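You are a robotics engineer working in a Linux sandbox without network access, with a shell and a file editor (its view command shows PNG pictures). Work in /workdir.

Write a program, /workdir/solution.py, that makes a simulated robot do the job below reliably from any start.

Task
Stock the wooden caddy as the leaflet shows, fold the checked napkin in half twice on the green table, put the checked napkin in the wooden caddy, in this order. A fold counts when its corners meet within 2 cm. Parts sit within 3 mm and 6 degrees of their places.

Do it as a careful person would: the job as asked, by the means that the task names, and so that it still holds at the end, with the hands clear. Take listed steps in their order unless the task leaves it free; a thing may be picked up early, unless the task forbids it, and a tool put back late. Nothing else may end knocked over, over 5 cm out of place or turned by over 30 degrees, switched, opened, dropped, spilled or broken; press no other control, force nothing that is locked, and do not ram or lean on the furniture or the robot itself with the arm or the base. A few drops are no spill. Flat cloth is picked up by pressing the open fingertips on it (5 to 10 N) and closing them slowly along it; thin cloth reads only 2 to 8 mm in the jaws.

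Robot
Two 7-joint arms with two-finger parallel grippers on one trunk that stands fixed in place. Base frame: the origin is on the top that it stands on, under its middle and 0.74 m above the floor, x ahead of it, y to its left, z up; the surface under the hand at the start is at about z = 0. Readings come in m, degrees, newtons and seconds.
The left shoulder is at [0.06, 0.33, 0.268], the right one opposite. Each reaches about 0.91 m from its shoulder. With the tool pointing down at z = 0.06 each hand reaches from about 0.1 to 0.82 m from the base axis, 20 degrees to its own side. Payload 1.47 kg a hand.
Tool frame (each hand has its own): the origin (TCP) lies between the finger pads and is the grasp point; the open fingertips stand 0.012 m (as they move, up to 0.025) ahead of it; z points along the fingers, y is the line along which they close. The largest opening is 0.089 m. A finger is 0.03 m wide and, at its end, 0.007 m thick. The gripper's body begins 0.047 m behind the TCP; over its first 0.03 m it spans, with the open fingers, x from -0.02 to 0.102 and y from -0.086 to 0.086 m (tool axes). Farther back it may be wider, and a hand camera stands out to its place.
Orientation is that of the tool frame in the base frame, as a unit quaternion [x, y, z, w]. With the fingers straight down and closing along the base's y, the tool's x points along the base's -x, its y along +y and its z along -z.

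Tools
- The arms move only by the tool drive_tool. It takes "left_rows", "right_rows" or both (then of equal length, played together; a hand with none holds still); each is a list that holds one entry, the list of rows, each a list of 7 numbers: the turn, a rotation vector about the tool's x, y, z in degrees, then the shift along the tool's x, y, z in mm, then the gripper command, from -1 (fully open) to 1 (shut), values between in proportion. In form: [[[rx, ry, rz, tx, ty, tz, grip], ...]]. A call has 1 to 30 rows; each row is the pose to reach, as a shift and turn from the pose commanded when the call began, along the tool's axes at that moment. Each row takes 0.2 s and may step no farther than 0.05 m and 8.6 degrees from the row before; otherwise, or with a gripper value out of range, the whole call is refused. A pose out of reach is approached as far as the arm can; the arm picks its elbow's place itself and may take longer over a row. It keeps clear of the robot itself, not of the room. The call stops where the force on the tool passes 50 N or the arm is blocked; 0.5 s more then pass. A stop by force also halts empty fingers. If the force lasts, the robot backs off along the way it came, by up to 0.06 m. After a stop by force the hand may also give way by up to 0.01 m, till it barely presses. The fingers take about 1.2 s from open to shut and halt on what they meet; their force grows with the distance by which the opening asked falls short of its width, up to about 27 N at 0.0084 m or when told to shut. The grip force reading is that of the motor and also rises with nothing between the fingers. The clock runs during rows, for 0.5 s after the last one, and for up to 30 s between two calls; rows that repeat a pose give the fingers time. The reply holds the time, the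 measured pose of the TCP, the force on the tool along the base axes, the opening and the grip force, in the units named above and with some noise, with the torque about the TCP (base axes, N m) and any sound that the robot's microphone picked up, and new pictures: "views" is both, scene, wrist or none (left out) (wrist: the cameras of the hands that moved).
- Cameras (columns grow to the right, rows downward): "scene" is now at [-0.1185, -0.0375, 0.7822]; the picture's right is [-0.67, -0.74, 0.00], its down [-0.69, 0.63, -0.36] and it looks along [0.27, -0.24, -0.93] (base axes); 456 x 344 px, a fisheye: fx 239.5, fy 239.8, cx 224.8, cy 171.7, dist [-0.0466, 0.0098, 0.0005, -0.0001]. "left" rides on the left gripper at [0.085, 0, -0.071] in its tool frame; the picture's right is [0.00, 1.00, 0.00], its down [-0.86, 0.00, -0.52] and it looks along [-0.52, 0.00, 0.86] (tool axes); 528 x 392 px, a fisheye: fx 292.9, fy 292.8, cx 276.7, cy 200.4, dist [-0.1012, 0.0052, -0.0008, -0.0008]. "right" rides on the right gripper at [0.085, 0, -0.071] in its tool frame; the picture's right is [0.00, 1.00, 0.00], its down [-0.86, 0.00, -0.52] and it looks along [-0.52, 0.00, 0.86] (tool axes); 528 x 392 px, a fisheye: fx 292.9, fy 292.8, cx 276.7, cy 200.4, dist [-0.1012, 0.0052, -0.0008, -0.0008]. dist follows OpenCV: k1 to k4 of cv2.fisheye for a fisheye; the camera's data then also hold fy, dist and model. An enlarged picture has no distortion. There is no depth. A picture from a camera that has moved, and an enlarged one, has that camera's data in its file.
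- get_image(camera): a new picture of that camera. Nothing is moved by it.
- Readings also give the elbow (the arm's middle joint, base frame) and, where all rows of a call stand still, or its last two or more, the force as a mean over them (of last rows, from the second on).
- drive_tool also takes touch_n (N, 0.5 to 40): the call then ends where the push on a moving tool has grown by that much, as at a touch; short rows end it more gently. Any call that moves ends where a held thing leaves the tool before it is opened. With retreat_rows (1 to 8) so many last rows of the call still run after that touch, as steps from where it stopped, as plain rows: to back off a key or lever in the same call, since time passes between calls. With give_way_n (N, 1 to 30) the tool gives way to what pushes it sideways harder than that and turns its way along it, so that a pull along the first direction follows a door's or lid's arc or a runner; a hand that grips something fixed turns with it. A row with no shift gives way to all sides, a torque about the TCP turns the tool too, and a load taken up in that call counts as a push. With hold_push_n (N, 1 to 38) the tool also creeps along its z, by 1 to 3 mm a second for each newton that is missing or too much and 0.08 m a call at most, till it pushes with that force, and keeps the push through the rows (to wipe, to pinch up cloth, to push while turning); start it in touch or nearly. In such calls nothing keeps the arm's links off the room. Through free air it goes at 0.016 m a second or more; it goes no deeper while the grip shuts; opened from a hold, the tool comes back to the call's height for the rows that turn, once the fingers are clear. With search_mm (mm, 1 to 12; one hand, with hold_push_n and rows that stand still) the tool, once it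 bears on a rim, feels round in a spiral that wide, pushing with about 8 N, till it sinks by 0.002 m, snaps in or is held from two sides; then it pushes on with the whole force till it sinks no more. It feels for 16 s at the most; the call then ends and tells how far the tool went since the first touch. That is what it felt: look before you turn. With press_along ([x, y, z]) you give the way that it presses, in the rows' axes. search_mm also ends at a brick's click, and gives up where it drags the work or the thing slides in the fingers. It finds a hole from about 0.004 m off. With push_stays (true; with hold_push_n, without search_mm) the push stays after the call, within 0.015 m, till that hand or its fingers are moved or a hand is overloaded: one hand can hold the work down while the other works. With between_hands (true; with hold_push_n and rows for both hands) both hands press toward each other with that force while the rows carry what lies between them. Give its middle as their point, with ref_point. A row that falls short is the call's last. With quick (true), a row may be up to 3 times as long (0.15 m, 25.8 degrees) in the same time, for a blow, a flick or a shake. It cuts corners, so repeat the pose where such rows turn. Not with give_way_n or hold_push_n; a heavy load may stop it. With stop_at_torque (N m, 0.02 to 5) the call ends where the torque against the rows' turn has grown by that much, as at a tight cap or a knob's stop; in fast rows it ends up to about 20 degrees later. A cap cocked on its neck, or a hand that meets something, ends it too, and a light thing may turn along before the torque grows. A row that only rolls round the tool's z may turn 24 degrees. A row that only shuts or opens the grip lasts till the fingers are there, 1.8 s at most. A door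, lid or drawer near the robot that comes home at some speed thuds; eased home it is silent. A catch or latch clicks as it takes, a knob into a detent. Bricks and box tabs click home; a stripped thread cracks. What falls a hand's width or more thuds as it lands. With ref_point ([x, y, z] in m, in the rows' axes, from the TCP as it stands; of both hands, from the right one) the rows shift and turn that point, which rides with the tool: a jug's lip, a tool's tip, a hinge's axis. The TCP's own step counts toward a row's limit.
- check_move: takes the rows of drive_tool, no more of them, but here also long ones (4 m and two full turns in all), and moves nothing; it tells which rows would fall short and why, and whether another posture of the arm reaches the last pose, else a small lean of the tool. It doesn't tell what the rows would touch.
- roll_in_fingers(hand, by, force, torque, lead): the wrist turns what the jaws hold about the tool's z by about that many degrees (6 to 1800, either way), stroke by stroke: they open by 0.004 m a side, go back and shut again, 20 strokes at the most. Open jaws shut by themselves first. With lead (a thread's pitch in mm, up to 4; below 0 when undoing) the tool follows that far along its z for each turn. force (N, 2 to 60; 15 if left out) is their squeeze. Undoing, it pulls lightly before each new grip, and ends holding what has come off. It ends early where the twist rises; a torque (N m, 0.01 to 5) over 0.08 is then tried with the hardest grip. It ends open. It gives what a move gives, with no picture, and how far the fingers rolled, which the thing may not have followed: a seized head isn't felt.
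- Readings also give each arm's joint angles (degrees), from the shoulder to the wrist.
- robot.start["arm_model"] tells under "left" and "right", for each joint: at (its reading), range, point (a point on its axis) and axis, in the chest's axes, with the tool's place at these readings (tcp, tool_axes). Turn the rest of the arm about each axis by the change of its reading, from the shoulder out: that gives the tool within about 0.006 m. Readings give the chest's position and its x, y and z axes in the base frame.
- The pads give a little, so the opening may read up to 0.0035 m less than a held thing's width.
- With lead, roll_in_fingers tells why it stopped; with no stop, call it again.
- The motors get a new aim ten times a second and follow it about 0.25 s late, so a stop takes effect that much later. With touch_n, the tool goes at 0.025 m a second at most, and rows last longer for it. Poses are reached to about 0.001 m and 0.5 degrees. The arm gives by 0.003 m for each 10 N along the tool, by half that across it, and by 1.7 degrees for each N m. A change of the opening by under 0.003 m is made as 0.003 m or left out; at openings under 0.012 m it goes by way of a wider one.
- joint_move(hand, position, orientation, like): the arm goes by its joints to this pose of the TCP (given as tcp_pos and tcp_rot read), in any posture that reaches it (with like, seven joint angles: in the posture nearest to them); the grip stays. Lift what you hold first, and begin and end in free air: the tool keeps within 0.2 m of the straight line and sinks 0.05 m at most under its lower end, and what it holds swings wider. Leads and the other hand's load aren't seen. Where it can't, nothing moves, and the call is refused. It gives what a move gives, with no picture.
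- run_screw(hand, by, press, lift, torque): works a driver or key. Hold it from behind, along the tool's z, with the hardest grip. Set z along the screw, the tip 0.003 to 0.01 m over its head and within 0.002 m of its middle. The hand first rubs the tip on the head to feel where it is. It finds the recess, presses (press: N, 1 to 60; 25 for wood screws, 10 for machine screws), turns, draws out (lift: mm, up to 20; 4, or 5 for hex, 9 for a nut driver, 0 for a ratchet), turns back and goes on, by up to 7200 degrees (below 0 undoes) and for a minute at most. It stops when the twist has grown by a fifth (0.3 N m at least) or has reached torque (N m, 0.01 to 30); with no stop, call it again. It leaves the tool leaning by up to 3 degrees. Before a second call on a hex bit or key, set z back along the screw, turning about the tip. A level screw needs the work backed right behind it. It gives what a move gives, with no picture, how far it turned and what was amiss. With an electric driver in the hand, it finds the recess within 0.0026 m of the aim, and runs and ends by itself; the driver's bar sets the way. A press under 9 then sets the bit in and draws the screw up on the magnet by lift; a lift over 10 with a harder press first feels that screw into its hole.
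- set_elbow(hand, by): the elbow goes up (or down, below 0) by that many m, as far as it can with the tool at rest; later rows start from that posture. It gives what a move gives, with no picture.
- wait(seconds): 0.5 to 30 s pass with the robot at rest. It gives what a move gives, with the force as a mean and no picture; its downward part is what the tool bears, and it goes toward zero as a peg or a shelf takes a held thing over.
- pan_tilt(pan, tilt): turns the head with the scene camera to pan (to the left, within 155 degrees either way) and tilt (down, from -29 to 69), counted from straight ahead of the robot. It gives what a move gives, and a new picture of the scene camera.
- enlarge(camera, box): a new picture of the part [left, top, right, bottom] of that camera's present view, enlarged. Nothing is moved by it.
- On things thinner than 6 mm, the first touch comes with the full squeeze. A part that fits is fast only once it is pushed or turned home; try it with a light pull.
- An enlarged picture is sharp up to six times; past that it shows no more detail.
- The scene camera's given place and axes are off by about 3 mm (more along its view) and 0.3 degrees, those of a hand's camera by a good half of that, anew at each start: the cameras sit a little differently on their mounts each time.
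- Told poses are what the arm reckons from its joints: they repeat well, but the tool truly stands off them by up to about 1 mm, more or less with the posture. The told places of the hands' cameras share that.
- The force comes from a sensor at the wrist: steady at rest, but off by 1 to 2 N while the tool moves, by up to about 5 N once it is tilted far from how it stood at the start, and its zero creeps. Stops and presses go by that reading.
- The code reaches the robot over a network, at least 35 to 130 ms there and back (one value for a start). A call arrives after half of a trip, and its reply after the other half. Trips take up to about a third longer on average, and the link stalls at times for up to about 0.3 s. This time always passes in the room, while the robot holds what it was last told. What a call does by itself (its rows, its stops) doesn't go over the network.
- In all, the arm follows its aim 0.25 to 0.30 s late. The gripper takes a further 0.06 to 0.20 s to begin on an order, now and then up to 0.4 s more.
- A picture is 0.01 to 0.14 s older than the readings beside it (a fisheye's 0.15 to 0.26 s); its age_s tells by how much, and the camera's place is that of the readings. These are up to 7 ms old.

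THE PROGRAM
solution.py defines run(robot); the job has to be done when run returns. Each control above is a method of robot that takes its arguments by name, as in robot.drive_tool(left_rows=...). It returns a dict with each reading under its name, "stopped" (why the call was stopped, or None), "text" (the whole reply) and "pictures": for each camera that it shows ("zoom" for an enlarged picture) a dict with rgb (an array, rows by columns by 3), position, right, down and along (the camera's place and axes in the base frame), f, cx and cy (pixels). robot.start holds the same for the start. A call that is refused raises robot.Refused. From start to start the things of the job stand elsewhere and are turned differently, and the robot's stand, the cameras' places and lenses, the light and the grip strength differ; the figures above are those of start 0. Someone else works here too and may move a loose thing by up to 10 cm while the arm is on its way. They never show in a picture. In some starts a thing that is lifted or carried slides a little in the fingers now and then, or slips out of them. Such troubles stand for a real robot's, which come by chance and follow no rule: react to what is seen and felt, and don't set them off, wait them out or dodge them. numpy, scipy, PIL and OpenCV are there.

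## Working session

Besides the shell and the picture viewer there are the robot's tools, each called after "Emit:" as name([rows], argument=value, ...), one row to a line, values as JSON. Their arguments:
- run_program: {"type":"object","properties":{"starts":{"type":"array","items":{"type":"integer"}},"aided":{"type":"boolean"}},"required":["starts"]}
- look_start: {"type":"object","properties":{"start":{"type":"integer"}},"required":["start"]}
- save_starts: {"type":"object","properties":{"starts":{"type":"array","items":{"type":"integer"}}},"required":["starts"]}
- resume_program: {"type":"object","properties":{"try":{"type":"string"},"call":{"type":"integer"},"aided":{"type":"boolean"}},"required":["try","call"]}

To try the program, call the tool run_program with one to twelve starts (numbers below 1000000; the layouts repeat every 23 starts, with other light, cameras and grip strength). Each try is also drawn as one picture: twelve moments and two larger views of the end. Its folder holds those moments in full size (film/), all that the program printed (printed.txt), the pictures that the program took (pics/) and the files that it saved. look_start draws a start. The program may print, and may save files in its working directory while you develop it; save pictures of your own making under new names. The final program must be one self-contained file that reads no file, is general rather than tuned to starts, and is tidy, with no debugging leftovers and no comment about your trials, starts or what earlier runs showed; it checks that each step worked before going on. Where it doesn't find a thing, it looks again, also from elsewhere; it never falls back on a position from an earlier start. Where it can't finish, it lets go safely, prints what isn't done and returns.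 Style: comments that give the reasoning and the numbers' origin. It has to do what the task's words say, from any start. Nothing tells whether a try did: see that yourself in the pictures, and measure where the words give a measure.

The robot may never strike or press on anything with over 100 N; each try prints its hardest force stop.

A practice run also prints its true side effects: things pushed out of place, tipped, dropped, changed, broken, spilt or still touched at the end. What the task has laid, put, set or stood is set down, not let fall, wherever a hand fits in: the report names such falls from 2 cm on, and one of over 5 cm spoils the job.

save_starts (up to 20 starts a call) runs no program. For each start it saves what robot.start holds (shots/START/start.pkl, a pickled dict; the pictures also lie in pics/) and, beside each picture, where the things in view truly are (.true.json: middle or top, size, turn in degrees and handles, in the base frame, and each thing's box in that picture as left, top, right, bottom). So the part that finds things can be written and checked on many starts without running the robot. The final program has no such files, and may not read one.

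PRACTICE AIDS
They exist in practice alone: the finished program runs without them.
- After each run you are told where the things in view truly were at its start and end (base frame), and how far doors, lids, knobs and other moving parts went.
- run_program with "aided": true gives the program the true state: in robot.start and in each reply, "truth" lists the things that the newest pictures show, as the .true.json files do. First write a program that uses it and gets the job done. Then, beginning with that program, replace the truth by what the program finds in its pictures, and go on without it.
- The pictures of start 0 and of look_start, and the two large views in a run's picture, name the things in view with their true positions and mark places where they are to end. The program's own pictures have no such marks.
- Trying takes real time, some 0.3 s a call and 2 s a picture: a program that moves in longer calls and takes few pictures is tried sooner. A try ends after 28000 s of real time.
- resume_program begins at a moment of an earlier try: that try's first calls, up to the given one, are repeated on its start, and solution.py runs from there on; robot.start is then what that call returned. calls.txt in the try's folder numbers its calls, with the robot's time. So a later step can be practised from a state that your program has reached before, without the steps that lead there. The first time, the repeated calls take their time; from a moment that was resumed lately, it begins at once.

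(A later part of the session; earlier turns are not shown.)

Emit:
run_program(starts=[81,82,83,84,85,86,87,88,89,90], aided=true)

```text
start 81: the program ran to its end; ended at 239 s after 152 calls; force stops 0; side effects: none; picture: runs/081_start81/film.png
truly, at the start (base frame, m): white shaker middle [0.717, -0.297, 0.048], turned 135.0 degrees; black shaker middle [0.674, -0.419, 0.048], turned 135.0 degrees; red sauce bottle middle [0.552, -0.462, 0.055], turned 135.0 degrees; green sauce bottle middle [0.729, -0.364, 0.055], turned 135.0 degrees; orange sauce bottle middle [0.607, -0.407, 0.055], turned 135.0 degrees; ranch bottle middle [0.662, -0.352, 0.055], turned 135.0 degrees; lime juice bottle middle [0.619, -0.474, 0.055], turned 135.0 degrees; checked napkin middle [0.194, 0.027, 0.014], its own corners [[0.247, 0.031, 0.001], [0.231, -0.055, 0.004], [0.12, -0.092, 0.001], [0.168, 0.155, 0.001]], 35% lying open; green table top [0.214, -0.26, 0.0], turned 135.0 degrees; wooden caddy top [0.508, -0.227, 0.006], turned 135.0 degrees; table caddy leaflet middle [0.359, -0.606, 0.133], turned 116.0 degrees; wooden caddy middle [0.486, -0.249, 0.015], turned 135.0 degrees; bottle board middle [0.654, -0.399, 0.004], turned 135.0 degrees
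truly, at the end (base frame, m): white shaker middle [0.717, -0.297, 0.048], turned 135.0 degrees; black shaker middle [0.674, -0.419, 0.048], turned 135.0 degrees; red sauce bottle middle [0.552, -0.462, 0.055], turned 135.0 degrees; green sauce bottle middle [0.729, -0.364, 0.055], turned 135.0 degrees; orange sauce bottle middle [0.607, -0.407, 0.055], turned 135.0 degrees; ranch bottle middle [0.662, -0.352, 0.055], turned 135.0 degrees; lime juice bottle middle [0.619, -0.474, 0.055], turned 135.0 degrees; checked napkin middle [0.51, -0.22, 0.014], its own corners [[0.41, -0.236, 0.011], [0.418, -0.174, 0.007], [0.39, -0.235, 0.008], [0.401, -0.224, 0.008]], 25% lying open; green table top [0.214, -0.26, 0.0], turned 135.0 degrees; wooden caddy top [0.508, -0.227, 0.006], turned 135.0 degrees; wooden caddy middle [0.486, -0.249, 0.015], turned 135.0 degrees; bottle board middle [0.654, -0.399, 0.004], turned 135.0 degrees; table caddy leaflet middle [0.359, -0.606, 0.133], turned 116.0 degrees; soup bowl middle [0.368, 0.679, 0.194], turned -135.0 degrees
{'attempts': 1, 'asides': (0.015, 0.045, 0.03, 0)} cr(0.31 0.77) cr(0.20 0.41) cl(0.24 0.71) lw2.5[9,2:1.0] rw2.5[4:1.3] D288 f(0:3,8 0.36 10,7) f(1:1,3 0.28 8,0) 
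 fold1@66 -1,4 -3,-4 | t(3:3,0 0.51 g-2,7) t(2:2,1 0.38 g-0,8) P(344,170 0.93) el( 0.15 7,1) er(0:-0,-1 0.16 -2,-0) lw3.6[22,4:1.0] rw3.2[-6,-8:1.7] over 0.00 
 pinched2 1,-6,-5 -3,-3,0 J-156 | 
 hung 1,-6,-5 -19,-36,19 J-149 | el( 0.14 -1,2) er(2:-1,-0 0.17 -16,-13) t(2:-1,20 0.55 g16,-7) stray 13.3 
 laid2 1,-6,-5 -28,-54,4 J-161 | 
 hung 1,-8,-5 -17,-37,19 J-146 | el( 0.14 -2,1) er(2:-0,2 0.18 -18,-18) t(2:-0,21 0.47 g18,-1) stray 13.2 
 laid2 1,-7,-5 -32,-59,3 J-155 | 
 hung 0,-7,-5 -8,-38,21 J-144 | el( 0.15 -5,-1) er(1:-0,2 0.17 10,39) t(1:-2,1 0.39 g-8,-38) stray 19.2 
 laid2 1,-6,-5 -32,-59,3 J-156 | 
 hung 1,-6,-5 2,-43,21 J-144 | el( 0.15 -5,1) er(2:-1,2 0.19 -20,-18) t(2:0,22 0.45 g19,-2) stray 15.0 
 laid2 1,-6,-5 -32,-60,3 J-156 | 
 hung 1,-6,-5 -13,-40,21 J-144 | el( 0.15 -7,5) er(2:-2,1 0.19 -21,-16) t(2:-1,20 0.45 g20,-3) stray 14.1 
 laid2 1,-6,-5 -32,-60,3 J-155 | 
 fold2@130 -32,-60 -26,-44 -42,-43 M68 | t(0:-8,-0 0.34 g17,-4) W(291,315) tray [-1.4, -3.0, 0.0] -0.4 P(184,190 0.85) rw6.5[4:2.5] 
 pinched@145 -31,-65 -24,-47 -39,-49 M72 | 
 tray@150 -23,-63 -23,-47 -38,-50 M67 | W(290,315) tray [-0.7, -0.1, 0.0] -0.0 room [8.6, 3.2, 6.0] [35. 11.] [0.181 0.192] elb-313@58 real 681

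start 82: the program ran to its end; ended at 122 s after 79 calls; force stops 0; side effects: none; picture: runs/081_start82/film.png
truly, at the start (base frame, m): white shaker middle [0.717, -0.297, 0.048], turned 135.0 degrees; black shaker middle [0.674, -0.419, 0.048], turned 135.0 degrees; red sauce bottle middle [0.552, -0.462, 0.055], turned 135.0 degrees; green sauce bottle middle [0.729, -0.364, 0.055], turned 135.0 degrees; orange sauce bottle middle [0.607, -0.407, 0.055], turned 135.0 degrees; ranch bottle middle [0.662, -0.352, 0.055], turned 135.0 degrees; lime juice bottle middle [0.619, -0.474, 0.055], turned 135.0 degrees; checked napkin middle [0.194, 0.027, 0.014], its own corners [[0.247, 0.031, 0.001], [0.231, -0.055, 0.004], [0.12, -0.092, 0.001], [0.168, 0.155, 0.001]], 35% lying open; green table top [0.214, -0.26, 0.0], turned 135.0 degrees; wooden caddy top [0.508, -0.227, 0.006], turned 135.0 degrees; table caddy leaflet middle [0.33, -0.631, 0.133], turned 139.0 degrees; wooden caddy middle [0.486, -0.249, 0.015], turned 135.0 degrees; bottle board middle [0.654, -0.399, 0.004], turned 135.0 degrees
truly, at the end (base frame, m): white shaker middle [0.717, -0.297, 0.048], turned 135.0 degrees; red sauce bottle middle [0.552, -0.462, 0.055], turned 135.0 degrees; checked napkin middle [0.315, 0.041, 0.001], its own corners [[0.143, 0.102, 0.001], [0.375, -0.132, 0.001], [0.378, -0.134, 0.001], [0.148, 0.107, 0.003]], 50% lying open; green table top [0.214, -0.26, 0.0], turned 135.0 degrees; wooden caddy top [0.508, -0.227, 0.006], turned 135.0 degrees; wooden caddy middle [0.486, -0.249, 0.015], turned 135.0 degrees; bottle board middle [0.654, -0.399, 0.004], turned 135.0 degrees
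{'attempts': 1, 'asides': (0.015, 0.045, 0.03, 0)} cr(0.27 0.81) cr(0.08 0.37) cl(0.19 0.60) lw2.3[3:1.3] rw2.0[10,-4:1.0] D286 f(0:2,-1 0.38 -0,-9) f(1:-1,2 0.27 -2,1) 
 fold1@75 0,7 -4,1 | t(0:3,-2 0.65 g-3,8) t(2:4,23 0.45 g-3,-20) AFRESH the corners don't meet TROUBLE the corners don't meet elb-333@67 real 307

start 83: the program ran to its end; ended at 228 s after 136 calls; force stops 0; side effects: none; picture: runs/081_start83/film.png
truly, at the start (base frame, m): white shaker middle [0.717, -0.297, 0.048], turned 135.0 degrees; black shaker middle [0.674, -0.419, 0.048], turned 135.0 degrees; red sauce bottle middle [0.552, -0.462, 0.055], turned 135.0 degrees; green sauce bottle middle [0.729, -0.364, 0.055], turned 135.0 degrees; orange sauce bottle middle [0.607, -0.407, 0.055], turned 135.0 degrees; ranch bottle middle [0.662, -0.352, 0.055], turned 135.0 degrees; lime juice bottle middle [0.619, -0.474, 0.055], turned 135.0 degrees; checked napkin middle [0.194, 0.027, 0.014], its own corners [[0.247, 0.031, 0.001], [0.231, -0.055, 0.004], [0.12, -0.092, 0.001], [0.168, 0.155, 0.001]], 35% lying open; green table top [0.214, -0.26, 0.0], turned 135.0 degrees; wooden caddy top [0.508, -0.227, 0.006], turned 135.0 degrees; table caddy leaflet middle [0.286, -0.662, 0.133], turned 147.0 degrees; wooden caddy middle [0.486, -0.249, 0.015], turned 135.0 degrees; bottle board middle [0.654, -0.399, 0.004], turned 135.0 degrees
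truly, at the end (base frame, m): white shaker middle [0.717, -0.297, 0.048], turned 135.0 degrees; black shaker middle [0.674, -0.419, 0.048], turned 135.0 degrees; red sauce bottle middle [0.552, -0.462, 0.055], turned 135.0 degrees; green sauce bottle middle [0.729, -0.364, 0.055], turned 135.0 degrees; orange sauce bottle middle [0.607, -0.407, 0.055], turned 135.0 degrees; ranch bottle middle [0.662, -0.352, 0.055], turned 135.0 degrees; lime juice bottle middle [0.619, -0.474, 0.055], turned 135.0 degrees; checked napkin middle [0.501, -0.222, 0.01], its own corners [[0.392, -0.222, 0.008], [0.394, -0.217, 0.008], [0.388, -0.218, 0.007], [0.391, -0.222, 0.009]], 25% lying open; green table top [0.214, -0.26, 0.0], turned 135.0 degrees; wooden caddy top [0.508, -0.227, 0.006], turned 135.0 degrees; wooden caddy middle [0.486, -0.249, 0.015], turned 135.0 degrees; bottle board middle [0.654, -0.399, 0.004], turned 135.0 degrees; soup bowl middle [0.368, 0.679, 0.194], turned -135.0 degrees
{'attempts': 1, 'asides': (0.015, 0.045, 0.03, 0)} cr(0.30 0.65) cr(0.18 0.31) cl(0.26 0.71) lw2.3[14,-2:0.9] rw2.3[0:1.3] D284 f(0:-1,2 0.40 6,-4) f(1:1,1 0.25 8,-1) 
 fold1@65 -2,1 -6,-1 | t(3:0,-2 0.54 g-2,7) t(2:3,-2 0.57 g1,7) P(345,167 0.94) el( 0.15 5,1) er(0:3,-2 0.14 5,-1) lw4.4[19,1,1:1.1] rw5.2[-8,-17,-0:2.2] over 0.00 
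 pinched2 0,-1,2 -5,-2,0 J-157 | 
 hung 1,-1,2 -6,-4,2 J-150 | el( 0.31 9,-23) er(2:2,-2 0.31 -8,-11) t(1:-1,-0 0.37 g4,-7) stray 12.9 
 laid2 1,-1,2 -6,-16,3 J-160 | 
 hung 1,-1,2 -3,-4,2 J-144 | el( 0.26 4,-18) er(1:4,-3 0.26 1,4) t(1:0,-0 0.38 g3,-7) stray 11.0 
 laid2 0,-1,2 -6,-11,-1 J-156 | 
 hung 1,-1,2 -3,-3,1 J-143 | el( 0.25 2,-16) er(1:4,-1 0.21 -0,6) t(1:0,0 0.36 g4,-8) stray 8.9 
 laid2 1,-1,2 -4,-8,-1 J-156 | 
 fold2@114 -4,-8 1,-8 2,-6 M9 | t(0:2,-2 0.41 g-5,4) W(290,314) tray [-0.7, -1.5, 0.0] 0.1 P(170,175 0.89) rw5.2[11:2.5] 
 pinched@129 -4,-8 1,-7 2,-6 M9 | 
 tray@134 4,-5 -1,-6 -2,-5 M6 | W(290,313) tray [0.7, -0.1, 0.0] 0.0 room [5.1, 2.1, 6.0] [45. 26.] [0.166 0.171] elb-320@57 real 651

start 84: the program ran to its end; ended at 208 s after 126 calls; force stops 0; side effects: none; picture: runs/081_start84/film.png
truly, at the start (base frame, m): white shaker middle [0.717, -0.297, 0.048], turned 135.0 degrees; black shaker middle [0.674, -0.419, 0.048], turned 135.0 degrees; red sauce bottle middle [0.552, -0.462, 0.055], turned 135.0 degrees; green sauce bottle middle [0.729, -0.364, 0.055], turned 135.0 degrees; orange sauce bottle middle [0.607, -0.407, 0.055], turned 135.0 degrees; ranch bottle middle [0.662, -0.352, 0.055], turned 135.0 degrees; lime juice bottle middle [0.619, -0.474, 0.055], turned 135.0 degrees; checked napkin middle [0.194, 0.027, 0.014], its own corners [[0.247, 0.031, 0.001], [0.231, -0.055, 0.004], [0.12, -0.092, 0.001], [0.168, 0.155, 0.001]], 35% lying open; green table top [0.214, -0.26, 0.0], turned 135.0 degrees; wooden caddy top [0.508, -0.227, 0.006], turned 135.0 degrees; table caddy leaflet middle [0.321, -0.571, 0.133], turned 128.0 degrees; wooden caddy middle [0.486, -0.249, 0.015], turned 135.0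 degrees; bottle board middle [0.654, -0.399, 0.004], turned 135.0 degrees
truly, at the end (base frame, m): white shaker middle [0.717, -0.297, 0.048], turned 135.0 degrees; black shaker middle [0.674, -0.419, 0.048], turned 135.0 degrees; red sauce bottle middle [0.552, -0.462, 0.055], turned 135.0 degrees; green sauce bottle middle [0.729, -0.364, 0.055], turned 135.0 degrees; orange sauce bottle middle [0.607, -0.407, 0.055], turned 135.0 degrees; ranch bottle middle [0.662, -0.352, 0.055], turned 135.0 degrees; lime juice bottle middle [0.619, -0.474, 0.055], turned 135.0 degrees; checked napkin middle [0.509, -0.226, 0.014], its own corners [[0.4, -0.235, 0.007], [0.403, -0.229, 0.007], [0.403, -0.23, 0.007], [0.401, -0.233, 0.008]], 22% lying open; green table top [0.214, -0.26, 0.0], turned 135.0 degrees; wooden caddy top [0.508, -0.227, 0.006], turned 135.0 degrees; wooden caddy middle [0.486, -0.249, 0.015], turned 135.0 degrees; bottle board middle [0.654, -0.399, 0.004], turned 135.0 degrees; table caddy leaflet middle [0.321, -0.571, 0.133], turned 128.0 degrees; soup bowl middle [0.368, 0.679, 0.194], turned -135.0 degrees
{'attempts': 1, 'asides': (0.015, 0.045, 0.03, 0)} cr(0.32 0.77) cr(0.21 0.42) cl(0.24 0.71) lw2.3[3:1.3] rw2.1[-6:1.3] D281 f(0:-3,3 0.38 1,-2) f(1:1,-0 0.27 6,1) 
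 fold1@64 -2,6 -3,4 | t(0:-8,-6 0.47 g4,13) t(1:3,-4 0.71 g-3,7) P(348,168 0.92) el( 0.13 0,5) er(0:4,-4 0.15 2,0) lw3.7[5,2:1.7] rw3.9[-14,-4:2.1] over 0.00 
 pinched2 0,1,2 -4,5,0 J-158 | 
 hung 1,2,2 -10,7,0 J-149 | el( 0.28 -3,-11) er(1:5,-3 0.20 3,7) t(1:1,-1 0.38 g1,-9) stray 8.8 
 laid2 1,2,1 -6,-8,-1 J-161 | 
 hung 0,1,2 -12,8,-1 J-144 | el( 0.25 -4,-7) er(1:4,-1 0.17 0,8) t(1:1,-1 0.38 g2,-9) stray 5.8 
 laid2 0,1,1 -4,-4,-1 J-156 | 
 fold2@104 -5,-5 -4,-6 -1,-6 M8 | t(0:4,-2 0.43 g-2,3) W(290,314) tray [-1.1, -1.9, 0.0] 0.2 P(171,174 0.91) rw6.9[8:2.5] 
 pinched@119 -6,-4 -4,-5 -1,-6 M7 | 
 tray@124 -1,-1 -1,-4 -2,-6 M7 | W(290,313) tray [0.2, -0.6, 0.0] -0.0 room [-1.1, 3.6, 6.0] [51. 24.] [0.157 0.174] elb-325@56 real 603

start 85: the program ran to its end; ended at 212 s after 135 calls; force stops 0; side effects: none; picture: runs/081_start85/film.png
truly, at the start (base frame, m): white shaker middle [0.717, -0.297, 0.048], turned 135.0 degrees; black shaker middle [0.674, -0.419, 0.048], turned 135.0 degrees; red sauce bottle middle [0.552, -0.462, 0.055], turned 135.0 degrees; green sauce bottle middle [0.729, -0.364, 0.055], turned 135.0 degrees; orange sauce bottle middle [0.607, -0.407, 0.055], turned 135.0 degrees; ranch bottle middle [0.662, -0.352, 0.055], turned 135.0 degrees; lime juice bottle middle [0.619, -0.474, 0.055], turned 135.0 degrees; checked napkin middle [0.194, 0.027, 0.014], its own corners [[0.247, 0.031, 0.001], [0.231, -0.055, 0.004], [0.12, -0.092, 0.001], [0.168, 0.155, 0.001]], 35% lying open; green table top [0.214, -0.26, 0.0], turned 135.0 degrees; wooden caddy top [0.508, -0.227, 0.006], turned 135.0 degrees; table caddy leaflet middle [0.292, -0.649, 0.133], turned 134.0 degrees; wooden caddy middle [0.486,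 -0.249, 0.015], turned 135.0 degrees
truly, at the end (base frame, m): white shaker middle [0.717, -0.297, 0.048], turned 135.0 degrees; black shaker middle [0.674, -0.419, 0.048], turned 135.0 degrees; red sauce bottle middle [0.552, -0.462, 0.055], turned 135.0 degrees; green sauce bottle middle [0.729, -0.364, 0.055], turned 135.0 degrees; orange sauce bottle middle [0.607, -0.407, 0.055], turned 135.0 degrees; ranch bottle middle [0.662, -0.352, 0.055], turned 135.0 degrees; lime juice bottle middle [0.619, -0.474, 0.055], turned 135.0 degrees; checked napkin middle [0.506, -0.219, 0.01], its own corners [[0.395, -0.218, 0.008], [0.396, -0.212, 0.008], [0.394, -0.214, 0.007], [0.396, -0.217, 0.009]], 24% lying open; green table top [0.214, -0.26, 0.0], turned 135.0 degrees; wooden caddy top [0.508, -0.227, 0.006], turned 135.0 degrees; wooden caddy middle [0.486, -0.249, 0.015], turned 135.0 degrees; bottle board middle [0.654, -0.399, 0.004], turned 135.0 degrees
{'attempts': 1} cr(0.25 0.72) cr(0.22 0.39) cl(0.20 0.53) lw2.4[12,-4:0.9] rw2.0[2:1.3] D289 f(0:2,2 0.35 6,0) f(1:0,0 0.25 4,-0) 
 fold1@66 -1,-1 -4,1 | t(0:1,1 0.44 g-0,4) t(2:3,24 0.22 g-1,-20) P(347,168 0.95) el( 0.11 11,-0) er(3:2,-3 0.18 4,-2) lw4.4[7:1.7] rw4.0[0:1.7] over 0.00 
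 pinched2 1,-1,2 -4,4,0 J-155 | 
 hung 1,-2,2 -12,-1,1 J-147 | el( 0.19 3,-17) er(1:3,-1 0.21 1,-0) t(1:-1,0 0.30 g3,-1) stray 9.5 
 laid2 0,-1,2 -4,-10,-1 J-160 | 
 hung 1,-1,3 -11,2,0 J-143 | el( 0.20 0,-17) er(1:2,-1 0.18 -3,-0) t(1:-2,-1 0.29 g7,-0) stray 7.6 
 laid2 1,-2,2 -5,-8,-1 J-156 | 
 hung 1,-2,2 -7,1,0 J-142 | el( 0.20 2,-16) er(1:3,-0 0.16 -1,-0) t(1:-1,-0 0.30 g5,0) stray 6.6 
 laid2 0,-1,2 -4,-6,-1 J-156 | 
 fold2@113 -5,-6 1,-5 -1,-5 M8 | t(3:1,-0 0.37 g-4,2) W(293,315) tray [0.7, -0.1, 0.0] 0.6 P(170,178 0.94) rw4.8[0:2.5] 
 pinched@128 -4,-6 1,-4 0,-4 M7 | 
 tray@133 0,-3 -4,-4 -4,-5 M6 | W(293,315) tray [-0.7, -0.1, 0.0] 0.0 room [3.8, 7.4, 6.0] [47. 21.] [0.165 0.17 ] elb-331@58 real 611

start 86: the program ran to its end; ended at 145 s after 83 calls; force stops 0; side effects: napkin is still touched; picture: runs/081_start86/film.png
truly, at the start (base frame, m): white shaker middle [0.717, -0.297, 0.048], turned 135.0 degrees; black shaker middle [0.674, -0.419, 0.048], turned 135.0 degrees; red sauce bottle middle [0.552, -0.462, 0.055], turned 135.0 degrees; green sauce bottle middle [0.729, -0.364, 0.055], turned 135.0 degrees; orange sauce bottle middle [0.607, -0.407, 0.055], turned 135.0 degrees; ranch bottle middle [0.662, -0.352, 0.055], turned 135.0 degrees; lime juice bottle middle [0.619, -0.474, 0.055], turned 135.0 degrees; checked napkin middle [0.194, 0.027, 0.014], its own corners [[0.247, 0.031, 0.001], [0.231, -0.055, 0.004], [0.12, -0.092, 0.001], [0.168, 0.155, 0.001]], 35% lying open; green table top [0.214, -0.26, 0.0], turned 135.0 degrees; wooden caddy top [0.508, -0.227, 0.006], turned 135.0 degrees; table caddy leaflet middle [0.272, -0.558, 0.133], turned 147.0 degrees; wooden caddy middle [0.486, -0.249,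 0.015], turned 135.0 degrees; bottle board middle [0.654, -0.399, 0.004], turned 135.0 degrees
truly, at the end (base frame, m): white shaker middle [0.717, -0.297, 0.048], turned 135.0 degrees; black shaker middle [0.674, -0.419, 0.048], turned 135.0 degrees; red sauce bottle middle [0.552, -0.462, 0.055], turned 135.0 degrees; green sauce bottle middle [0.729, -0.364, 0.055], turned 135.0 degrees; orange sauce bottle middle [0.607, -0.407, 0.055], turned 135.0 degrees; ranch bottle middle [0.662, -0.352, 0.055], turned 135.0 degrees; lime juice bottle middle [0.619, -0.474, 0.055], turned 135.0 degrees; checked napkin middle [0.317, 0.034, 0.22], its own corners [[0.199, 0.127, 0.045], [0.414, -0.054, 0.083], [0.431, -0.083, 0.346], [0.202, 0.153, 0.345]], 12% lying open; green table top [0.214, -0.26, 0.0], turned 135.0 degrees; wooden caddy top [0.508, -0.227, 0.006], turned 135.0 degrees; wooden caddy middle [0.486, -0.249, 0.015], turned 135.0 degrees
{'attempts': 1} cr(0.34 0.78) cr(0.18 0.45) cl(0.20 0.54) lw2.4[22,-4:0.6] rw2.0[17,-2:0.8] D287 f(0:4,-2 0.33 -18,-0) f(1:-2,-48 1.38 19,31) f(0:4,-2 0.29 -19,7) f(1:-3,-46 1.40 18,35) f(0:4,-2 0.31 -13,9) f(1:-4,-53 1.47 26,29) f(0:4,-1 0.26 -14,3) f(1:2,-49 1.21 35,30) AFRESH the napkin doesn't hang flat from the fingers TROUBLE the napkin doesn't hang flat from the fingers elb-331@72 real 456

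start 87: the program ran to its end; ended at 222 s after 137 calls; force stops 0; side effects: none; picture: runs/081_start87/film.png
truly, at the start (base frame, m): white shaker middle [0.717, -0.297, 0.048], turned 135.0 degrees; black shaker middle [0.674, -0.419, 0.048], turned 135.0 degrees; red sauce bottle middle [0.552, -0.462, 0.055], turned 135.0 degrees; green sauce bottle middle [0.729, -0.364, 0.055], turned 135.0 degrees; orange sauce bottle middle [0.607, -0.407, 0.055], turned 135.0 degrees; ranch bottle middle [0.662, -0.352, 0.055], turned 135.0 degrees; lime juice bottle middle [0.619, -0.474, 0.055], turned 135.0 degrees; checked napkin middle [0.194, 0.027, 0.014], its own corners [[0.247, 0.031, 0.001], [0.231, -0.055, 0.004], [0.12, -0.092, 0.001], [0.168, 0.155, 0.001]], 35% lying open; green table top [0.214, -0.26, 0.0], turned 135.0 degrees; wooden caddy top [0.508, -0.227, 0.006], turned 135.0 degrees; table caddy leaflet middle [0.284, -0.571, 0.133], turned 121.0 degrees
truly, at the end (base frame, m): white shaker middle [0.717, -0.297, 0.048], turned 135.0 degrees; black shaker middle [0.674, -0.419, 0.048], turned 135.0 degrees; red sauce bottle middle [0.552, -0.462, 0.055], turned 135.0 degrees; green sauce bottle middle [0.729, -0.364, 0.055], turned 135.0 degrees; orange sauce bottle middle [0.607, -0.407, 0.055], turned 135.0 degrees; ranch bottle middle [0.662, -0.352, 0.055], turned 135.0 degrees; lime juice bottle middle [0.619, -0.474, 0.055], turned 135.0 degrees; checked napkin middle [0.506, -0.225, 0.01], its own corners [[0.397, -0.224, 0.008], [0.398, -0.218, 0.008], [0.393, -0.219, 0.007], [0.396, -0.223, 0.009]], 25% lying open; green table top [0.214, -0.26, 0.0], turned 135.0 degrees; wooden caddy top [0.508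, -0.227, 0.006], turned 135.0 degrees; wooden caddy middle [0.486, -0.249, 0.015], turned 135.0 degrees; bottle board middle [0.654, -0.399, 0.004], turned 135.0 degrees; table caddy leaflet middle [0.284, -0.571, 0.133], turned 121.0 degrees; soup bowl middle [0.368, 0.679, 0.194], turned -135.0 degrees
{'attempts': 1, 'asides': (0.015, 0.045, 0.03, 0)} cr(0.33 0.77) cr(0.21 0.39) cl(0.24 0.63) lw2.4[2:1.3] rw2.4[-3:1.3] D287 f(0:3,0 0.35 7,2) f(1:-1,2 0.28 4,5) 
 fold1@64 -1,0 -3,-1 | t(0:2,-0 0.45 g-1,6) t(2:2,-1 0.56 g-2,6) P(344,167 0.93) el( 0.15 8,-2) er(0:2,-2 0.15 4,-3) lw4.1[7,16,4,-9,-5:1.5] rw4.3[-19,3,14,12,-5:1.5] over 0.00 
 pinched2 0,-1,2 -3,-1,0 J-158 | 
 hung 1,-2,2 -6,-7,2 J-151 | el( 0.31 -0,-20) er(1:4,-1 0.25 -1,-2) t(1:-1,1 0.42 g6,0) stray 8.6 
 laid2 1,-2,2 -5,-11,-2 J-161 | 
 hung 0,-1,3 -8,-4,1 J-146 | el( 0.31 -0,-19) er(1:4,0 0.22 -1,-0) t(1:-0,1 0.41 g5,-1) stray 9.3 
 laid2 1,-2,2 -5,-9,-2 J-156 | 
 hung 1,-2,2 -7,-4,1 J-145 | el( 0.28 4,-17) er(1:4,-0 0.21 2,2) t(1:-1,1 0.41 g3,-3) stray 8.1 
 laid2 1,-2,3 -5,-9,-2 J-157 | 
 fold2@115 -6,-8 -1,-8 -2,-6 M10 | t(3:2,2 0.45 g-3,3) W(290,313) tray [0.7, -1.5, 0.0] 0.2 P(171,176 0.90) rw4.8[-3:2.5] 
 pinched@130 -6,-8 -1,-8 -2,-6 M10 | 
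 tray@135 3,-4 -2,-5 -4,-5 M6 | W(290,314) tray [-0.7, 1.3, 0.0] 0.0 room [1.8, 2.5, 6.0] [49. 25.] [0.166 0.171] elb-317@56 real 674

start 88: the program ran to its end; ended at 221 s after 134 calls; force stops 0; side effects: none; picture: runs/081_start88/film.png
truly, at the start (base frame, m): white shaker middle [0.717, -0.297, 0.048], turned 135.0 degrees; black shaker middle [0.674, -0.419, 0.048], turned 135.0 degrees; red sauce bottle middle [0.552, -0.462, 0.055], turned 135.0 degrees; green sauce bottle middle [0.729, -0.364, 0.055], turned 135.0 degrees; orange sauce bottle middle [0.607, -0.407, 0.055], turned 135.0 degrees; ranch bottle middle [0.662, -0.352, 0.055], turned 135.0 degrees; lime juice bottle middle [0.619, -0.474, 0.055], turned 135.0 degrees; checked napkin middle [0.194, 0.027, 0.014], its own corners [[0.247, 0.031, 0.001], [0.231, -0.055, 0.004], [0.12, -0.092, 0.001], [0.168, 0.155, 0.001]], 35% lying open; green table top [0.214, -0.26, 0.0], turned 135.0 degrees; wooden caddy top [0.508, -0.227, 0.006], turned 135.0 degrees; table caddy leaflet middle [0.3, -0.642, 0.133], turned 149.0 degrees; wooden caddy middle [0.486, -0.249, 0.015], turned 135.0 degrees; bottle board middle [0.654, -0.399, 0.004], turned 135.0 degrees
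truly, at the end (base frame, m): white shaker middle [0.717, -0.297, 0.048], turned 135.0 degrees; black shaker middle [0.674, -0.419, 0.048], turned 135.0 degrees; red sauce bottle middle [0.552, -0.462, 0.055], turned 135.0 degrees; green sauce bottle middle [0.729, -0.364, 0.055], turned 135.0 degrees; orange sauce bottle middle [0.607, -0.407, 0.055], turned 135.0 degrees; ranch bottle middle [0.662, -0.352, 0.055], turned 135.0 degrees; lime juice bottle middle [0.619, -0.474, 0.055], turned 135.0 degrees; checked napkin middle [0.503, -0.216, 0.01], its own corners [[0.392, -0.217, 0.008], [0.395, -0.212, 0.008], [0.393, -0.214, 0.007], [0.394, -0.216, 0.009]], 24% lying open; green table top [0.214, -0.26, 0.0], turned 135.0 degrees; wooden caddy top [0.508, -0.227, 0.006], turned 135.0 degrees; wooden caddy middle [0.486, -0.249, 0.015], turned 135.0 degrees; bottle board middle [0.654, -0.399, 0.004], turned 135.0 degrees; soup bowl middle [0.368, 0.679, 0.194], turned -135.0 degrees
{'attempts': 1} cr(0.32 0.73) cr(0.23 0.40) cl(0.25 0.69) lw2.4[18,1:0.8] rw2.4[-15,12,13,14,-21,-7:1.2] D282 f(0:-1,2 0.39 5,-2) f(1:2,2 0.25 9,-2) 
 fold1@70 -0,4 -5,4 | t(0:0,1 0.60 g-5,6) t(1:1,-2 0.68 g-3,6) P(350,168 0.92) el( 0.15 6,2) er(0:2,-1 0.18 2,-0) lw3.5[18,16,-7:0.7] rw4.0[-4,-4,4:1.7] over 0.00 
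 pinched2 1,-1,1 -5,1,0 J-158 | 
 hung 1,-1,1 -14,-1,1 J-149 | el( 0.29 -5,-16) er(1:5,-1 0.24 -2,3) t(1:1,0 0.40 g6,-4) stray 9.8 
 laid2 0,0,2 -6,-10,-1 J-161 | 
 hung 1,-1,1 -14,1,1 J-146 | el( 0.29 -4,-14) er(1:4,-0 0.18 -2,2) t(1:0,-0 0.38 g6,-2) stray 6.3 
 laid2 -1,-1,1 -5,-6,-1 J-156 | 
 fold2@111 -5,-6 1,-6 1,-7 M8 | t(3:4,-1 0.48 g-5,3) W(290,314) tray [0.1, -1.3, 0.0] 0.3 P(170,175 0.90) rw4.8[14,9:2.1] 
 pinched@127 -5,-6 1,-4 1,-6 M8 | 
 tray@132 0,-3 -2,-4 -1,-6 M6 | W(291,313) tray [-0.4, -0.5, 0.0] 0.1 room [8.4, 7.1, 6.0] [45. 21.] [0.166 0.171] elb-316@62 real 609

start 89: the program ran to its end; ended at 152 s after 84 calls; force stops 0; side effects: napkin is still touched; picture: runs/081_start89/film.png
truly, at the start (base frame, m): white shaker middle [0.717, -0.297, 0.048], turned 135.0 degrees; black shaker middle [0.674, -0.419, 0.048], turned 135.0 degrees; red sauce bottle middle [0.552, -0.462, 0.055], turned 135.0 degrees; green sauce bottle middle [0.729, -0.364, 0.055], turned 135.0 degrees; orange sauce bottle middle [0.607, -0.407, 0.055], turned 135.0 degrees; ranch bottle middle [0.662, -0.352, 0.055], turned 135.0 degrees; lime juice bottle middle [0.619, -0.474, 0.055], turned 135.0 degrees; checked napkin middle [0.194, 0.027, 0.014], its own corners [[0.247, 0.031, 0.001], [0.231, -0.055, 0.004], [0.12, -0.092, 0.001], [0.168, 0.155, 0.001]], 35% lying open; green table top [0.214, -0.26, 0.0], turned 135.0 degrees; wooden caddy top [0.508, -0.227, 0.006], turned 135.0 degrees; table caddy leaflet middle [0.298, -0.626, 0.133], turned 128.0 degrees; wooden caddy middle [0.486, -0.249, 0.015], turned 135.0 degrees; bottle board middle [0.654, -0.399, 0.004], turned 135.0 degrees
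truly, at the end (base frame, m): white shaker middle [0.717, -0.297, 0.048], turned 135.0 degrees; black shaker middle [0.674, -0.419, 0.048], turned 135.0 degrees; red sauce bottle middle [0.552, -0.462, 0.055], turned 135.0 degrees; green sauce bottle middle [0.729, -0.364, 0.055], turned 135.0 degrees; orange sauce bottle middle [0.607, -0.407, 0.055], turned 135.0 degrees; ranch bottle middle [0.662, -0.352, 0.055], turned 135.0 degrees; lime juice bottle middle [0.619, -0.474, 0.055], turned 135.0 degrees; checked napkin middle [0.318, 0.039, 0.215], its own corners [[0.2, 0.142, 0.043], [0.399, -0.106, 0.068], [0.437, -0.076, 0.345], [0.2, 0.158, 0.345]], 11% lying open; green table top [0.214, -0.26, 0.0], turned 135.0 degrees; wooden caddy top [0.508, -0.227, 0.006], turned 135.0 degrees; wooden caddy middle [0.486, -0.249, 0.015], turned 135.0 degrees
{'attempts': 1, 'asides': (0.015, 0.045, 0.03, 0)} cr(0.30 0.76) cr(0.20 0.43) cl(0.23 0.62) lw2.4[29,-13,-18,6:1.3] rw2.0[-2:1.3] D289 f(0:3,1 0.31 -10,3) f(1:2,1 0.35 -11,32) f(0:3,1 0.30 -10,1) f(1:2,2 0.37 -11,29) f(0:3,1 0.31 -9,2) f(1:2,2 0.39 -11,31) f(0:4,1 0.28 -9,-1) f(1:3,1 0.36 -10,26) AFRESH the napkin doesn't hang flat from the fingers TROUBLE the napkin doesn't hang flat from the fingers elb-323@66 real 458

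start 90: the program ran to its end; ended at 150 s after 81 calls; force stops 0; side effects: napkin is still touched; picture: runs/081_start90/film.png
truly, at the start (base frame, m): white shaker middle [0.717, -0.297, 0.048], turned 135.0 degrees; black shaker middle [0.674, -0.419, 0.048], turned 135.0 degrees; red sauce bottle middle [0.552, -0.462, 0.055], turned 135.0 degrees; green sauce bottle middle [0.729, -0.364, 0.055], turned 135.0 degrees; orange sauce bottle middle [0.607, -0.407, 0.055], turned 135.0 degrees; ranch bottle middle [0.662, -0.352, 0.055], turned 135.0 degrees; lime juice bottle middle [0.619, -0.474, 0.055], turned 135.0 degrees; checked napkin middle [0.194, 0.027, 0.014], its own corners [[0.247, 0.031, 0.001], [0.231, -0.055, 0.004], [0.12, -0.092, 0.001], [0.168, 0.155, 0.001]], 35% lying open; green table top [0.214, -0.26, 0.0], turned 135.0 degrees; wooden caddy top [0.508, -0.227, 0.006], turned 135.0 degrees; table caddy leaflet middle [0.334, -0.637, 0.133], turned 153.0 degrees; wooden caddy middle [0.486, -0.249, 0.015], turned 135.0 degrees; bottle board middle [0.654, -0.399, 0.004], turned 135.0 degrees
truly, at the end (base frame, m): white shaker middle [0.717, -0.297, 0.048], turned 135.0 degrees; black shaker middle [0.674, -0.419, 0.048], turned 135.0 degrees; red sauce bottle middle [0.552, -0.462, 0.055], turned 135.0 degrees; green sauce bottle middle [0.729, -0.364, 0.055], turned 135.0 degrees; orange sauce bottle middle [0.607, -0.407, 0.055], turned 135.0 degrees; ranch bottle middle [0.662, -0.352, 0.055], turned 135.0 degrees; lime juice bottle middle [0.619, -0.474, 0.055], turned 135.0 degrees; checked napkin middle [0.314, 0.033, 0.219], its own corners [[0.197, 0.125, 0.044], [0.406, -0.093, 0.072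], [0.433, -0.077, 0.344], [0.198, 0.156, 0.344]], 12% lying open; green table top [0.214, -0.26, 0.0], turned 135.0 degrees; wooden caddy top [0.508, -0.227, 0.006], turned 135.0 degrees; wooden caddy middle [0.486, -0.249, 0.015], turned 135.0 degrees
{'attempts': 1, 'asides': (0.015, 0.045, 0.03, 0)} cr(0.29 0.77) cr(0.39 0.39) cl(0.19 0.60) lw2.4[21,-6:0.7] rw2.0[-1:1.3] D285 f(0:-1,1 0.41 -15,2) f(1:45,-22 1.29 39,23) f(0:-1,1 0.41 -17,3) f(1:2,-9 0.72 -8,35) f(0:-1,1 0.42 -17,-1) f(1:2,-4 0.32 -10,36) f(0:-1,0 0.42 -14,-0) f(1:2,-4 0.36 -8,35) AFRESH the napkin doesn't hang flat from the fingers TROUBLE the napkin doesn't hang flat from the fingers elb-327@76 real 482
```

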